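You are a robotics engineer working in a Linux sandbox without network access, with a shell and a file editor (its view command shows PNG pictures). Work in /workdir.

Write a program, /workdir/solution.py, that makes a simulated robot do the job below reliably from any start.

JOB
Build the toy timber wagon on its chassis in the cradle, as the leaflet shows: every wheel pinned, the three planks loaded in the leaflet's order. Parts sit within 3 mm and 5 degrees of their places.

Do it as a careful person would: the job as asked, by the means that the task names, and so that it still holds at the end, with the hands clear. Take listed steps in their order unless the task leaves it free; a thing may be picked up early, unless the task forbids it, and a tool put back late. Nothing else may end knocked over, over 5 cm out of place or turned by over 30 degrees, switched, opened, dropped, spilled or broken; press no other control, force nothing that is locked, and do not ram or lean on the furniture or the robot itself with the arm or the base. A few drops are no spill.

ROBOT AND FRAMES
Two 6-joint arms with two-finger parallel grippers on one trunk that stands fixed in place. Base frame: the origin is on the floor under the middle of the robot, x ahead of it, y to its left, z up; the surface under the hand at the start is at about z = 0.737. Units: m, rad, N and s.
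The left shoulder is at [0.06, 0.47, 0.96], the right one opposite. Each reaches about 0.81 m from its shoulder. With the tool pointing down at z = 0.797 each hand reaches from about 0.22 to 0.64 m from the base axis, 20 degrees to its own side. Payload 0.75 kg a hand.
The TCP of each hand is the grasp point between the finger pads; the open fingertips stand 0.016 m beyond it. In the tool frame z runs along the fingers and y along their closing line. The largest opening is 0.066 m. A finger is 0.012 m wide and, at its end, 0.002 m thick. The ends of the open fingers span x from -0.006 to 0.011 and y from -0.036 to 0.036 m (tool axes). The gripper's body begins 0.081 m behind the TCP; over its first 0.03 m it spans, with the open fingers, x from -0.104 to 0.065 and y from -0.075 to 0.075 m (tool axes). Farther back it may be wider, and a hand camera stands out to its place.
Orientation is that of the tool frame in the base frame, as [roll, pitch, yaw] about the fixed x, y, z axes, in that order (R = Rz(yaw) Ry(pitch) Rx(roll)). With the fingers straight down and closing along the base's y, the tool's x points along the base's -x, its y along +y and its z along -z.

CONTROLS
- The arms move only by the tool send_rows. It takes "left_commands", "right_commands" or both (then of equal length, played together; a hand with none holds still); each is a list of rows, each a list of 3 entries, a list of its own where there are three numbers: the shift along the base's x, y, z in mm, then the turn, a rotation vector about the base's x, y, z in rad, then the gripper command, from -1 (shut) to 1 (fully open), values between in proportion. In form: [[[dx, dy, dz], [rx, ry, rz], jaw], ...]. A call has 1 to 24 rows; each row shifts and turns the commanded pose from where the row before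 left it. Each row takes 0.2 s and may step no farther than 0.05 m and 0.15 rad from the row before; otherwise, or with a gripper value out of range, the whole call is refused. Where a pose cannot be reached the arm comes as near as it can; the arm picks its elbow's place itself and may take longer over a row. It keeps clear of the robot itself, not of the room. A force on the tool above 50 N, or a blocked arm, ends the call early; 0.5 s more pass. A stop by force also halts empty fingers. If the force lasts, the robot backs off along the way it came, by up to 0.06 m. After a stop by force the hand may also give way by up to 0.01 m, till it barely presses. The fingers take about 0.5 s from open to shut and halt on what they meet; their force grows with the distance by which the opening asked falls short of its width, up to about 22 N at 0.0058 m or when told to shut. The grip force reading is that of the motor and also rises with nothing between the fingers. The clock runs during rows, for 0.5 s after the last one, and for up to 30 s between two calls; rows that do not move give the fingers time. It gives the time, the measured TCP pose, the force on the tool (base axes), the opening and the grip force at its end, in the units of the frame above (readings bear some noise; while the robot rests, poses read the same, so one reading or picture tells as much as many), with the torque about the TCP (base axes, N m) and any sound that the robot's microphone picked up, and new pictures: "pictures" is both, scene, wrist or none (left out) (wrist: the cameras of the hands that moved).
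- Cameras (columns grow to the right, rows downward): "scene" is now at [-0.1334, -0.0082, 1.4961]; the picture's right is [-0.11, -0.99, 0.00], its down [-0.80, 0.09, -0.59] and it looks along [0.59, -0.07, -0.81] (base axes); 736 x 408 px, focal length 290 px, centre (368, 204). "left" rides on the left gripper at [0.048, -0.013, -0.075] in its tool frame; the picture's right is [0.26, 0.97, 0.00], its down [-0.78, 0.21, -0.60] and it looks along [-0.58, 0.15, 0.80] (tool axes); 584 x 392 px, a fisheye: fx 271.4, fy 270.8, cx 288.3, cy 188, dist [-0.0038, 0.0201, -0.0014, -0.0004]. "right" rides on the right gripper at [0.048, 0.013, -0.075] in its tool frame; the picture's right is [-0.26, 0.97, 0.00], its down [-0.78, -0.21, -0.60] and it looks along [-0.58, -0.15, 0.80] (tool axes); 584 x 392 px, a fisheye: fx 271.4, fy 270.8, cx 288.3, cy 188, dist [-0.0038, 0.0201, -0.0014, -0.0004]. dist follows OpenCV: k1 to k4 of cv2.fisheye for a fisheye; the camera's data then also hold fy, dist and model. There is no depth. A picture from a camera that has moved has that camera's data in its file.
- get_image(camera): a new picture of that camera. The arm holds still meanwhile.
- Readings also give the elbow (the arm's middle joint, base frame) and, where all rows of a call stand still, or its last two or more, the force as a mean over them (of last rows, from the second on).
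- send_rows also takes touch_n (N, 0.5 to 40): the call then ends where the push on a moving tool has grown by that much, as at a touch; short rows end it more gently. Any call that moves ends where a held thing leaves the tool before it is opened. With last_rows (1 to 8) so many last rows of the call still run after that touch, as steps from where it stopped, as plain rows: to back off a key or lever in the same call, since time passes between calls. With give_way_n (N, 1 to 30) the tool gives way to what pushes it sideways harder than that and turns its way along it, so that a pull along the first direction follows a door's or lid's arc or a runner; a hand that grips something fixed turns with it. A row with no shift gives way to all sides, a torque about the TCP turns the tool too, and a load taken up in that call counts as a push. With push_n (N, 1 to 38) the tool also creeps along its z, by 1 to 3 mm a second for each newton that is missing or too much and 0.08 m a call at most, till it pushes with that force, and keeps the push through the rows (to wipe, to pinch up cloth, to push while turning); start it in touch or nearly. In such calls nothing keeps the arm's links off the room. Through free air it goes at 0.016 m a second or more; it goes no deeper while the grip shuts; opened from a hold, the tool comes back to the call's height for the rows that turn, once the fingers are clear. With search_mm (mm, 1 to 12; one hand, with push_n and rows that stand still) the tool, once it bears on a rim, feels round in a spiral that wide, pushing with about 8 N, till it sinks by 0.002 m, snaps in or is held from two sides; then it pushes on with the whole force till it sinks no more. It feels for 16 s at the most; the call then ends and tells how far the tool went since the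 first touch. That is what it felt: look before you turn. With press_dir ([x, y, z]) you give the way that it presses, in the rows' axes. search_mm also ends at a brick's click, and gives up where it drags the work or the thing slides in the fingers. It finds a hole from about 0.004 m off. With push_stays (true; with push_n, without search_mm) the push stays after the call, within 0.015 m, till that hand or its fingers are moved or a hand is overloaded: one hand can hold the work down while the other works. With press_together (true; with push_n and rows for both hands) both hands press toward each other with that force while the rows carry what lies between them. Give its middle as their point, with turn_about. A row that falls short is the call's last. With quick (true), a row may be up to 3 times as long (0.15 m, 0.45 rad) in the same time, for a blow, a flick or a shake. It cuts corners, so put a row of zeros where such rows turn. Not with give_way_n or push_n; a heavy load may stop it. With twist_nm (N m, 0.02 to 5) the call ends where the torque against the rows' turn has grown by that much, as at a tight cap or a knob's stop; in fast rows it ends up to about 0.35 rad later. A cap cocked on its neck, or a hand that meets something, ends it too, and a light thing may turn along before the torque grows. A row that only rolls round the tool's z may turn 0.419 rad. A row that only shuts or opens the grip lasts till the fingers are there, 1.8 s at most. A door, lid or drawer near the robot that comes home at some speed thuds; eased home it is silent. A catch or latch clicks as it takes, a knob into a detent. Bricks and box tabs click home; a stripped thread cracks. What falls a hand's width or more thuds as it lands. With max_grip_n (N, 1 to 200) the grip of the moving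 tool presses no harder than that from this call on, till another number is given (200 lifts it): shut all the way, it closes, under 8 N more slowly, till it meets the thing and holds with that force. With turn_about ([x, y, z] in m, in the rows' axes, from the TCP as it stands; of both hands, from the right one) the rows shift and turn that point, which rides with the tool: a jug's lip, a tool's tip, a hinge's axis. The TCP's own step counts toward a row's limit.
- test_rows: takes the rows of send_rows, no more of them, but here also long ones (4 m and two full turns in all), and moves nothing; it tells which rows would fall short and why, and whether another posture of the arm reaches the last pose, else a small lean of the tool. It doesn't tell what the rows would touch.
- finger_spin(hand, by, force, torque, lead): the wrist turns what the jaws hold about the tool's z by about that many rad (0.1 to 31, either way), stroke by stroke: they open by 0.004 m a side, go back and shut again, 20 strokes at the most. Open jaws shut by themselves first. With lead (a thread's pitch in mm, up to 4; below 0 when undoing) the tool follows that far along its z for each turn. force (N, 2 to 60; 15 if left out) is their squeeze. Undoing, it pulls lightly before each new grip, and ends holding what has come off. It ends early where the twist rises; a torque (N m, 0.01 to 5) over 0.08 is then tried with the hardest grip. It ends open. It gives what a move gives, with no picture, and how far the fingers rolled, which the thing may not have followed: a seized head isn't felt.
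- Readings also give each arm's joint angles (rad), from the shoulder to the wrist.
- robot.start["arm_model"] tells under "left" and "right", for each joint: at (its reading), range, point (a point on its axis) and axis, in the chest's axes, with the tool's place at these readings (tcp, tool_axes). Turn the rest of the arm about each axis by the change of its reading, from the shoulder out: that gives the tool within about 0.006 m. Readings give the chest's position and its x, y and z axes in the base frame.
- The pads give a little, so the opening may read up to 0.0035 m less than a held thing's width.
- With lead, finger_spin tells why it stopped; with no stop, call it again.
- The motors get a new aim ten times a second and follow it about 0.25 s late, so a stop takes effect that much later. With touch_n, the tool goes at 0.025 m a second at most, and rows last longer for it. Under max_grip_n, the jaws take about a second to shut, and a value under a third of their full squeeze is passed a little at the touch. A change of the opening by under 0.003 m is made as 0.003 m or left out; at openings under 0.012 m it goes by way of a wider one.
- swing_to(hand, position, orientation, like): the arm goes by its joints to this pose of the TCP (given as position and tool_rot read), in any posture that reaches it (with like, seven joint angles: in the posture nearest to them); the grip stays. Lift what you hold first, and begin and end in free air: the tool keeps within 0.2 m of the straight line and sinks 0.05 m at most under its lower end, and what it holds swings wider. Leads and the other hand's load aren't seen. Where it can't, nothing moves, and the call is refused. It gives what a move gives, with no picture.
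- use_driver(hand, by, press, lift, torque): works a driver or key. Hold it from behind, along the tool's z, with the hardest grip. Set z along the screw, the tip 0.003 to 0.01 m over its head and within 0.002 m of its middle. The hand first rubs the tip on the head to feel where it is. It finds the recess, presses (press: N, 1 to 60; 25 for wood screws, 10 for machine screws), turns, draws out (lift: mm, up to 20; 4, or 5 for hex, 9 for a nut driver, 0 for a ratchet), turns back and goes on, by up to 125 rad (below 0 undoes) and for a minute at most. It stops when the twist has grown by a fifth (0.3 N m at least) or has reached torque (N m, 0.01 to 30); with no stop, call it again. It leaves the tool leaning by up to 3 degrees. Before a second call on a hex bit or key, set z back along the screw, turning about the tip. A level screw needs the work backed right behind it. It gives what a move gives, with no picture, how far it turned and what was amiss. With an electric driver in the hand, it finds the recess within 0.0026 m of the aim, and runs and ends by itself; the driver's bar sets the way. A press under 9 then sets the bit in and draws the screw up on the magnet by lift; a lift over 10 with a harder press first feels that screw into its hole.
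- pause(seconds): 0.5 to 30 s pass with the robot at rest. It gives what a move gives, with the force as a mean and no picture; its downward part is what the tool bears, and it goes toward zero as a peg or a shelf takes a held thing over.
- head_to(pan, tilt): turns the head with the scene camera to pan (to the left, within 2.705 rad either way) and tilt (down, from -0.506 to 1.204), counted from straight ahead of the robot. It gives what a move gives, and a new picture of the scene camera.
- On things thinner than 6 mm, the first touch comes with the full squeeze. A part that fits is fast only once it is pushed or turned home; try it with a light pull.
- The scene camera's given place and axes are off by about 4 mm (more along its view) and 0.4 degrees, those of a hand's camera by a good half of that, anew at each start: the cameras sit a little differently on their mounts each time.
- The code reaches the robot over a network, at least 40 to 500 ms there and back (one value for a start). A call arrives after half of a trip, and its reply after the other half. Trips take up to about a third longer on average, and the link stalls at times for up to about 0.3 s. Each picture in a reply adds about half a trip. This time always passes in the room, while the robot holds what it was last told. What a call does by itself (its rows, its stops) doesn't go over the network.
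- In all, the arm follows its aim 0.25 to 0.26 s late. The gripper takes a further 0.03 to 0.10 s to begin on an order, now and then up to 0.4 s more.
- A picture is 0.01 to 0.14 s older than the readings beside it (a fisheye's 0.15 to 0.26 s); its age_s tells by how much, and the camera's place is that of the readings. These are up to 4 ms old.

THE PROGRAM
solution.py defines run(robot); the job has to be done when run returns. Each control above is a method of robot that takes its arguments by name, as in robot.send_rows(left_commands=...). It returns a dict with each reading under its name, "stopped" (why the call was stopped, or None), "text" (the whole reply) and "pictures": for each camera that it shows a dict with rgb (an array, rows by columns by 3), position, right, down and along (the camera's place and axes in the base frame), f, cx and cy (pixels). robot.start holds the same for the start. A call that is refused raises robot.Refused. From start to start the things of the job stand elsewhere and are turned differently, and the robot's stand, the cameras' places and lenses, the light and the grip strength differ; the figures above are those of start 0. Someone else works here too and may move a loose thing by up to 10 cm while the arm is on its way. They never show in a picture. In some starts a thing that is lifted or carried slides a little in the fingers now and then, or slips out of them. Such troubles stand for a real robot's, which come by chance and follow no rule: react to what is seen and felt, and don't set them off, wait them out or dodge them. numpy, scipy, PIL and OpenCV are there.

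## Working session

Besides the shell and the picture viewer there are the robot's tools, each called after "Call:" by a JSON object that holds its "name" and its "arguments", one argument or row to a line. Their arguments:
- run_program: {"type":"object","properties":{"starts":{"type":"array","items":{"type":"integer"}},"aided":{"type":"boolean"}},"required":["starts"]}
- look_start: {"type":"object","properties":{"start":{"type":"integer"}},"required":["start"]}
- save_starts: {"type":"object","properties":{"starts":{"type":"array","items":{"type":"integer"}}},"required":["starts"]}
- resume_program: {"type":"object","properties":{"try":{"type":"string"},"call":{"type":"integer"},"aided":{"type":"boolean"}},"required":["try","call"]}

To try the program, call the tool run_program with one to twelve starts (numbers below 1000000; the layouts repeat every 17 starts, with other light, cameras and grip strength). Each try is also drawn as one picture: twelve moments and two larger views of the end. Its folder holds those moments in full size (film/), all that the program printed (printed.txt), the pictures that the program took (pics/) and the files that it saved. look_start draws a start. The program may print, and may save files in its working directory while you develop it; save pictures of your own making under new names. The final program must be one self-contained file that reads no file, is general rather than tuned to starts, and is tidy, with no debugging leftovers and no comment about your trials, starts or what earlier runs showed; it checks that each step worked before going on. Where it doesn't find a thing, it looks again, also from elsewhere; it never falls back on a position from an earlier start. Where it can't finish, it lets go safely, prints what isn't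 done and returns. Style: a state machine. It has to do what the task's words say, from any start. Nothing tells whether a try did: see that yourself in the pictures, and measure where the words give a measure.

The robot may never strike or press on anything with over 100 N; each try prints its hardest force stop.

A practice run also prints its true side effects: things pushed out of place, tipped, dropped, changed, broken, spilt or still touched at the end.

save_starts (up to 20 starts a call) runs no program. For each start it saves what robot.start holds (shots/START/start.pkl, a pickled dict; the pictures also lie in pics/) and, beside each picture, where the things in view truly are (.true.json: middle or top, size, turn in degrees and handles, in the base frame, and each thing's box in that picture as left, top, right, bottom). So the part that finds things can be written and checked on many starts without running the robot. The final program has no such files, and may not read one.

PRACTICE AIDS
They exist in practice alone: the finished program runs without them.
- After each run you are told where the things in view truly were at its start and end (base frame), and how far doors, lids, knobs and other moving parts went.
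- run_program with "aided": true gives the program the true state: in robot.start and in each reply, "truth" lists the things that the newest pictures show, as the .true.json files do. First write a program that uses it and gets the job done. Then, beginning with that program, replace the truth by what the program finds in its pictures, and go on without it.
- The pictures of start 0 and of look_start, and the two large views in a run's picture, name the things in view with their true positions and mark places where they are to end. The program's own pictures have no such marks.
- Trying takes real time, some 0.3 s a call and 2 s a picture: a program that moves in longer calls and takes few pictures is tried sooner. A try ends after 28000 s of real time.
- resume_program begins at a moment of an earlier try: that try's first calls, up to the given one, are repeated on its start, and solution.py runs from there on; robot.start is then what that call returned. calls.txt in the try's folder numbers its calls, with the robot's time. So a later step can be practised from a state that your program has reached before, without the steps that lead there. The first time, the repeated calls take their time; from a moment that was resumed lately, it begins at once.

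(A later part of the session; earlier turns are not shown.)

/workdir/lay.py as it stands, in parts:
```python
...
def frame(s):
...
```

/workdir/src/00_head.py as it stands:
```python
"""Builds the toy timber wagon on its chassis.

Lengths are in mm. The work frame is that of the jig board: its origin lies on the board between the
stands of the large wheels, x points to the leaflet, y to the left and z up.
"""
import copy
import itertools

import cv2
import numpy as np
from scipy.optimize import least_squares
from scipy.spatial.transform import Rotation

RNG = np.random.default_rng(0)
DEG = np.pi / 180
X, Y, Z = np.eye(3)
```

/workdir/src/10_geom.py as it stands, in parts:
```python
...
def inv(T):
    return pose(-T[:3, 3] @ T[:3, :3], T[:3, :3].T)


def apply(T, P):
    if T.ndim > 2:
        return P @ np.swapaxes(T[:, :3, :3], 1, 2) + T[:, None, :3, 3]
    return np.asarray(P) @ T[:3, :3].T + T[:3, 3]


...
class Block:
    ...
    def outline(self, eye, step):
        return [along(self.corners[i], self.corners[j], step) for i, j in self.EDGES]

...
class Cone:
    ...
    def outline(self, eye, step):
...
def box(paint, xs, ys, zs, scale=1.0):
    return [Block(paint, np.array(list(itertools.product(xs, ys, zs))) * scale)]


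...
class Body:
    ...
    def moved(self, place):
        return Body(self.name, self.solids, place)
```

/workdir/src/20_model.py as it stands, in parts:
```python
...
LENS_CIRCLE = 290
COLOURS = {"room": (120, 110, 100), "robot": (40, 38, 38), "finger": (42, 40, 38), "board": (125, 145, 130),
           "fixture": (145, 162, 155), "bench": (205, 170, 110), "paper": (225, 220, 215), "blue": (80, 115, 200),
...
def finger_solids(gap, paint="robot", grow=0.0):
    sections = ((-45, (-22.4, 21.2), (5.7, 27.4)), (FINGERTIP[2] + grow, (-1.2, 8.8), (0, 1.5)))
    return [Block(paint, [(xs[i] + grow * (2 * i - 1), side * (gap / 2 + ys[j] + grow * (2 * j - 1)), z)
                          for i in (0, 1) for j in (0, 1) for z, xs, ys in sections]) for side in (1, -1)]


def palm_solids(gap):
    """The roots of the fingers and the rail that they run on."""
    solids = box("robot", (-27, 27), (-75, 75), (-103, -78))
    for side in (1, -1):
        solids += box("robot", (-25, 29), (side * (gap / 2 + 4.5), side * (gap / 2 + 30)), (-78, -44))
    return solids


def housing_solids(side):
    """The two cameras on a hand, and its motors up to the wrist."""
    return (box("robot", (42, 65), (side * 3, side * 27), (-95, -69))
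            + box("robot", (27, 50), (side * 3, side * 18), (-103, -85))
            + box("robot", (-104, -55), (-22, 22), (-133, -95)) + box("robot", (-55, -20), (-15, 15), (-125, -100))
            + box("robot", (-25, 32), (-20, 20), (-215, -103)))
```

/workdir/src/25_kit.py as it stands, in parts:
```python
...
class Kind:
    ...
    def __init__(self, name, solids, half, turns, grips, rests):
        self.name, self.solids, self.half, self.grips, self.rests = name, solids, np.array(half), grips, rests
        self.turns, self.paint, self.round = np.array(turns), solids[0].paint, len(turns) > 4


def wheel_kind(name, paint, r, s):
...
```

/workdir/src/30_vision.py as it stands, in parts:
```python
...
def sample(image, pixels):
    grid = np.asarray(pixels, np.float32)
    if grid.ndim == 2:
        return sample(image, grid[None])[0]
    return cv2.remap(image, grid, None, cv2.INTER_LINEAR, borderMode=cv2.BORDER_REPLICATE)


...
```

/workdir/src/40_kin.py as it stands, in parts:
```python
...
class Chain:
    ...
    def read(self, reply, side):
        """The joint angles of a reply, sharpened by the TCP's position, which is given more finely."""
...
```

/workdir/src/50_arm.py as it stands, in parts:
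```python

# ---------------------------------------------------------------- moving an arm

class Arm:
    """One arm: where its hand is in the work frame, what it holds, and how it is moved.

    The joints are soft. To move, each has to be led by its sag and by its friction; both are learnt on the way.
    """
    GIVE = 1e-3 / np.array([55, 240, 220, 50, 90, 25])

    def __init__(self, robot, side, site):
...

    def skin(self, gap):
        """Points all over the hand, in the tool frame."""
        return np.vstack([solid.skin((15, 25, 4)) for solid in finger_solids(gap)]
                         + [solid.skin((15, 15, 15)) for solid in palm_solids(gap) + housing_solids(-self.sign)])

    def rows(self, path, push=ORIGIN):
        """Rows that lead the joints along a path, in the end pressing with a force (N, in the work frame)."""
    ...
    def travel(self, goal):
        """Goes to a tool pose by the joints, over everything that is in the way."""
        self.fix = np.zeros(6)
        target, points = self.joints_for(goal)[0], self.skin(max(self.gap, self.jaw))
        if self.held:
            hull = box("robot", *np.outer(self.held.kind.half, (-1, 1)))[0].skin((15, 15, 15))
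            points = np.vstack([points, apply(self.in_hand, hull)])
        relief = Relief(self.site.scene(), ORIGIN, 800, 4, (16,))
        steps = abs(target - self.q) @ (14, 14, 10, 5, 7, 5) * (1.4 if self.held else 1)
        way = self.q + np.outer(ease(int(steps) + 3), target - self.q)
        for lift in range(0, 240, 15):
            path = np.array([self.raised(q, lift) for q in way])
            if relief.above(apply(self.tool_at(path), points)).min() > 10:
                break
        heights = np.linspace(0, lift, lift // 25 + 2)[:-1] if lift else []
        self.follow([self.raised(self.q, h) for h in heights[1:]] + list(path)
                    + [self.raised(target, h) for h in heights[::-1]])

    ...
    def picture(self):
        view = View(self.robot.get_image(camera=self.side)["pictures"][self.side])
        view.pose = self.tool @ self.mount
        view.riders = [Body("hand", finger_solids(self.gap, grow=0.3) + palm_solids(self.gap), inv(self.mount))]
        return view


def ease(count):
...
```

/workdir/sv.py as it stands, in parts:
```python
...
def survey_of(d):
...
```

View /workdir/v/a.png

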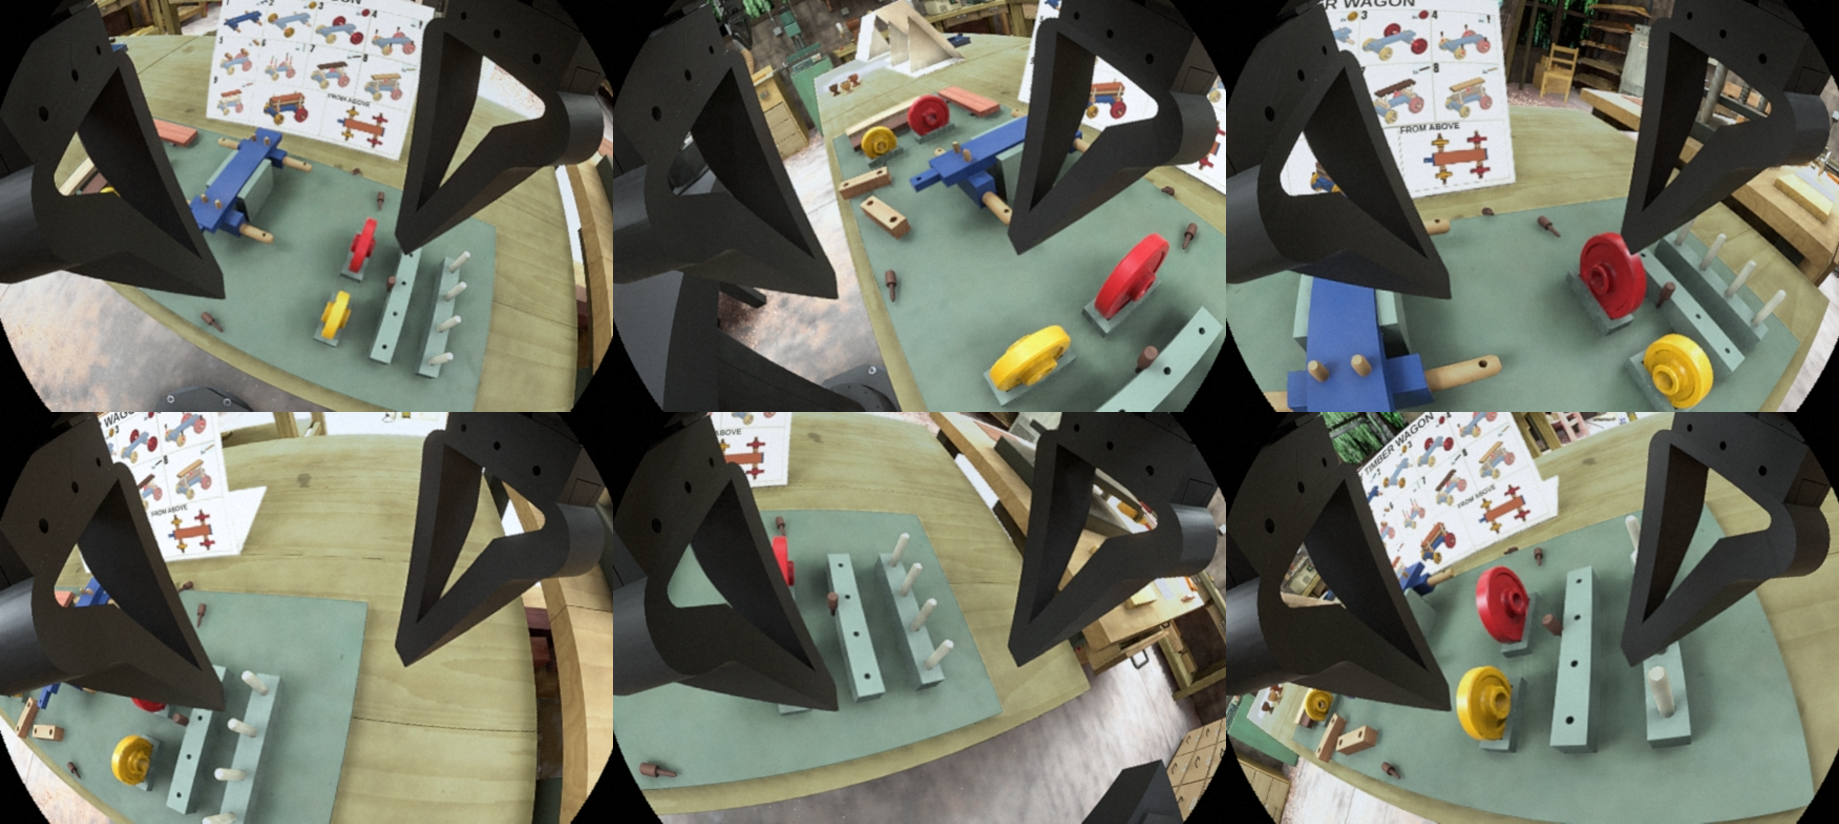

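```bash
cd /workdir && python3 - <<'E'
import re
p='src/20_model.py'; s=open(p).read()
a=s.index('COLOURS = {'); b=s.index('PAINT = ')
s=s[:a]+'''COLOURS = {"room": (120, 110, 100), "robot": (40, 38, 38), "finger": (42, 40, 38), "board": (126, 138, 119),
           "fixture": (140, 151, 135), "bench": (211, 185, 128), "paper": (218, 212, 195), "blue": (85, 110, 165),
           "wood": (220, 187, 140), "hole": (55, 37, 24), "yellow": (200, 158, 36), "red": (168, 48, 40),
           "pin": (107, 78, 60), "stake": (205, 196, 172), "dark": (143, 104, 80), "pale": (238, 225, 180),
           "reddish": (212, 142, 94)}
'''+s[b:]
open(p,'w').write(s)
p='src/00_head.py'; s=open(p).read()
s=s.replace("import copy\n","import copy\nimport functools\n")
open(p,'w').write(s)
p='src/30_vision.py'; s=open(p).read()
s=s.replace('''    grid = np.asarray(pixels, np.float32)
    if grid.ndim == 2:''','''    grid = np.asarray(pixels, np.float32)
    if not grid.size:
        return np.zeros(grid.shape[:-1] + image.shape[2:], image.dtype)
    if grid.ndim == 2:''')
open(p,'w').write(s)
p='src/50_arm.py'; s=open(p).read()
s=s.replace('''    def skin(self, gap):
        """Points all over the hand, in the tool frame."""
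        return np.vstack([solid.skin((15, 25, 4)) for solid in finger_solids(gap)]
                         + [solid.skin((15, 15, 15)) for solid in palm_solids(gap) + housing_solids(-self.sign)])

''','')
s=s.replace("self.skin(max(self.gap, self.jaw))","hand_skin(self.sign, round(max(self.gap, self.jaw)))")
s=s.replace('''            hull = box("robot", *np.outer(self.held.kind.half, (-1, 1)))[0].skin((15, 15, 15))
            points = np.vstack([points, apply(self.in_hand, hull)])''','''            points = np.vstack([points, apply(self.in_hand, self.held.kind.hull)])''')
s=s.replace('''inv(self.mount))]
        return view''','''inv(self.mount))]
        if self.held:
            view.riders.append(self.held.moved(inv(self.mount) @ self.in_hand))
        return view''')
s=s.replace('''# ---------------------------------------------------------------- moving an arm
''','''# ---------------------------------------------------------------- moving an arm

@functools.cache
def hand_skin(side, gap):
    """Points all over the left (1) or right (-1) hand, in the tool frame."""
    return np.vstack([solid.skin((15, 25, 4)) for solid in finger_solids(gap)]
                     + [solid.skin((15, 15, 15)) for solid in palm_solids(gap) + housing_solids(-side)])

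''')
open(p,'w').write(s)
p='src/25_kit.py'; s=open(p).read()
s=s.replace('''len(turns) > 4
''','''len(turns) > 4
        self.hull = np.vstack([points for solid in solids for points, _ in solid.outline(1e3 * X, 8)])
''')
open(p,'w').write(s)
E
python3 - <<'E'
from sv import *
print(hand_skin(1,20).shape)
D,site,V,T=survey_of('data/sv/start0')
for p in site.parts: print(p.name,len(p.kind.hull))
for t in T: print({k:v for k,v in t.items() if k not in ('box',)})
print(D['LOG'][3][2].keys())
E
cat exp/e3.py | head -60; cat tr.py
```

```text
(848, 3)
small wheel 168
small wheel 168
large wheel 198
large wheel 198
stake 62
stake 62
stake 62
stake 62
dark plank 112
pale plank 112
reddish plank 112
linchpin 72
linchpin 72
linchpin 72
linchpin 72
bolster 88
bolster 88
{'name': 'small wheel', 'centre': [0.488, 0.114, 0.776], 'size': [0.056, 0.056, 0.026], 'yaw': -143.0, 'tilt': 90, 'foot_top_z': [0.748, 0.804], 'p': array([-93.363, 194.903,  27.656])}
{'name': 'linchpin', 'centre': [0.502, -0.325, 0.769], 'size': [0.01, 0.01, 0.035], 'yaw': 80.0, 'tilt': 7, 'foot_top_z': [0.751, 0.787], 'p': array([ -31.279, -239.91 ,   20.656])}
{'name': 'small wheel', 'centre': [0.446, -0.269, 0.776], 'size': [0.056, 0.056, 0.026], 'yaw': -143.0, 'tilt': 90, 'foot_top_z': [0.748, 0.804], 'p': array([ -93.085, -190.393,   27.656])}
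{'name': 'linchpin', 'centre': [0.394, -0.131, 0.754], 'size': [0.01, 0.01, 0.035], 'yaw': 161.0, 'tilt': 90, 'foot_top_z': [0.748, 0.759], 'p': array([-159.913,  -58.932,    5.656])}
{'name': 'large wheel', 'centre': [0.582, 0.103, 0.784], 'size': [0.071, 0.071, 0.026], 'yaw': -6.0, 'tilt': 90, 'foot_top_z': [0.748, 0.819], 'p': array([  1.276, 194.284,  35.656])}
{'name': 'linchpin', 'centre': [0.692, -0.244, 0.75], 'size': [0.01, 0.01, 0.035], 'yaw': 76.0, 'tilt': 121, 'foot_top_z': [0.736, 0.764], 'p': array([ 148.686, -138.552,    1.656])}
{'name': 'large wheel', 'centre': [0.539, -0.279, 0.784], 'size': [0.071, 0.071, 0.026], 'yaw': -6.0, 'tilt': 90, 'foot_top_z': [0.748, 0.819], 'p': array([   0.45 , -190.128,   35.656])}
{'name': 'linchpin', 'centre': [0.641, -0.294, 0.754], 'size': [0.01, 0.01, 0.035], 'yaw': 96.0, 'tilt': 90, 'foot_top_z': [0.748, 0.759], 'p': array([ 103.48 , -193.846,    5.656])}
{'name': 'wagon bolster', 'centre': [0.428, -0.036, 0.758], 'size': [0.075, 0.021, 0.019], 'yaw': 102.0, 'tilt': 0, 'foot_top_z': [0.748, 0.767], 'p': array([-136.542,   39.225,    9.656])}
{'name': 'wagon bolster', 'centre': [0.433, 0.056, 0.758], 'size': [0.075, 0.021, 0.019], 'yaw': -21.0, 'tilt': 0, 'foot_top_z': [0.748, 0.767], 'p': array([-141.667,  131.218,    9.656])}
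{'name': 'wagon stake', 'centre': [0.417, -0.393, 0.787], 'size': [0.009, 0.009, 0.06], 'yaw': -96.0, 'tilt': 0, 'foot_top_z': [0.757, 0.817], 'p': array([-108.304, -316.826,   38.656])}
{'name': 'wagon stake', 'centre': [0.459, -0.398, 0.787], 'size': [0.009, 0.009, 0.06], 'yaw': -96.0, 'tilt': 0, 'foot_top_z': [0.757, 0.817], 'p': array([ -66.009, -317.188,   38.656])}
{'name': 'wagon stake', 'centre': [0.501, -0.403, 0.787], 'size': [0.009, 0.009, 0.06], 'yaw': -96.0, 'tilt': 0, 'foot_top_z': [0.757, 0.817], 'p': array([ -23.714, -317.549,   38.656])}
{'name': 'wagon stake', 'centre': [0.543, -0.408, 0.787], 'size': [0.009, 0.009, 0.06], 'yaw': -96.0, 'tilt': 0, 'foot_top_z': [0.757, 0.817], 'p': array([  18.581, -317.91 ,   38.656])}
{'name': 'dark toy plank', 'centre': [0.544, 0.188, 0.762], 'size': [0.041, 0.179, 0.011], 'yaw': -96.0, 'tilt': 0, 'foot_top_z': [0.756, 0.767], 'p': array([-45.821, 274.601,  13.656])}
{'name': 'pale toy plank', 'centre': [0.552, 0.261, 0.762], 'size': [0.041, 0.179, 0.011], 'yaw': -96.0, 'tilt': 0, 'foot_top_z': [0.756, 0.767], 'p': array([-45.879, 348.038,  13.656])}
dict_keys(['stopped', 'taken', 'truth'])
import pickle
DOWN=np.diag([-1.,1,-1,1])
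def tool(p,az,tilt,roll=0): return pose(p)@turn(Z,az)@turn(Y,-tilt)@DOWN@turn(Z,roll)
class E:
    def __init__(s,robot):
        s.r=robot; s.last=robot.start; s.jaw={'left':1,'right':1}
        s.ch={h:Chain(robot.start['arm_model'][h],robot.start['chest position']) for h in s.jaw}
        s.cmd={h:s.ch[h].read(s.last,h) for h in s.jaw}; s.log=[dict(tag='start',rep=robot.start)]
    def go(s,h,q,tag='',jaw=None,still=0,**kw):
        c=s.ch[h]; q0=s.cmd[h]
        if np.shape(q)==(4,4): q=c.inverse(q)[0]
        if jaw is not None: s.jaw[h]=jaw
        n=int(max(norm(c.forward(q)[:3,3]-c.forward(q0)[:3,3])/30,norm(q-q0)/0.08))+1
        Ts=c.forward(np.linspace(q0,q,n+1))
        rows=[[(b[:3,3]-a[:3,3]).tolist(),rotvec(b[:3,:3]@a[:3,:3].T).tolist(),s.jaw[h]] for a,b in zip(Ts,Ts[1:])]+[[[0,0,0],[0,0,0],s.jaw[h]]]*still
        while len(rows)>24: s.r.send_rows(**{h+'_commands':rows[:24]}); rows=rows[24:]
        s.last=s.r.send_rows(**{h+'_commands':rows},**kw); s.cmd[h]=q
        s.log.append(dict(tag=tag,hand=h,cmd=q,q=c.read(s.last,h),rep=s.last))
        if s.last['stopped']: print(tag,s.last['stopped'])
    def pic(s,h,tag):
        r=s.r.get_image(camera=h); s.log.append(dict(tag=tag,hand=h,cmd=s.cmd[h],q=s.ch[h].read(s.last,h),rep=dict(s.last,pictures=r['pictures'])))

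def run(robot):
    e=E(robot); np.set_printoptions(precision=1,suppress=True,linewidth=200)
    def show(tag):
        l=e.log[-1]; h=l['hand']; r=l['rep']
        print(tag,apply(inv(B),np.array(r[h+'_position'])*1000),(l['cmd']-l['q'])*1000,r.get(h+'_mean force',r[h+'_ft_force']),r[h+'_finger_gap'],r['stopped'] or '')
    def wig(h):
        q0=e.cmd[h]
        for k in (0.05,0): e.go(h,q0-k,'wig',still=3); show('wig')
    try:
        T=robot.start['truth']; lw=np.array(sorted([t['centre'] for t in T if 'large' in t['name']],key=lambda p:p[1]))*1000
        s=norm(lw[1]-lw[0])/410
        y=unit(lw[1]-lw[0]); B=pose(lw.mean(0)-(0,0,38*s),np.array([[y[1],-y[0],0],y,Z]).T)
        e.go('left',tool((300,400,1000),-30,0))
        h='right'; at=lambda x,y,z:B@tool((x*s,y*s,z),0,0)
        e.go(h,at(-47,-275,90),jaw=-1); wig(h)
        T=at(-47,-275,70); r=robot.swing_to(hand=h,position=(T[:3,3]/1000).tolist(),orientation=Rotation.from_matrix(T[:3,:3]).as_euler('xyz').tolist())
        print(r['text']); e.cmd[h]=e.ch[h].inverse(T)[0]; e.log.append(dict(tag='swing',hand=h,cmd=e.cmd[h],q=e.ch[h].read(r,h),rep=r)); show('swing')
        e.go(h,e.cmd[h],still=3); show('still'); wig(h)
        for z in (45,38,32,26,20,14,20,32,70): e.go(h,at(-47,-275,z),'press',still=4); show('press%d'%z)
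        wig(h)
        e.go(h,at(-47,-275,70),jaw=0.3,still=3); e.go(h,at(-47,-275,24),still=2); e.go(h,at(-47,-275,24),jaw=-1,still=3,pictures='both'); show('grip')
        for x in (8,16,24,32,40,50,60):
            e.go(h,at(-47-x,-275,24),'pull',still=4,pictures='both' if x in(32,60) else 'none'); show('pull%d'%x)
        e.go(h,at(-47-45,-275,24),jaw=0.3,still=3); e.go(h,at(-47-45,-275,70),still=3,pictures='both'); e.go(h,at(-47-45,-275,70),jaw=-1,still=3)
        e.go(h,at(-47-45,-275,10),touch_n=4); show('touch'); print(e.last['text'])
        e.cmd[h]=e.log[-1]['q']; e.go(h,e.cmd[h],still=4); show('still')
        e.go(h,at(-47-45,-275,70)); wig(h)
    finally: pickle.dump(e.log,open('log.pkl','wb'))
import json,sys
def things(s):
    out={}
    for c in ('scene','right','left'):
        for t in json.load(open(f'shots/{s}/pics/000_{c}.true.json'))['things']:
            out[(t['name'],tuple(t.get('centre',t.get('top'))))]=t
    return [out[k] for k in sorted(out)]
if __name__=='__main__':
    for s in sys.argv[2:]:
        print('==',s)
        for t in things(s):
            if sys.argv[1] in t['name'] or sys.argv[1]=='all': print('  ',t['name'],t.get('centre'),t['size'],t['yaw'],t['tilt'],t['foot_top_z'],{k:v for k,v in t.items() if k not in('name','centre','size','yaw','tilt','foot_top_z','box')} or '')
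```

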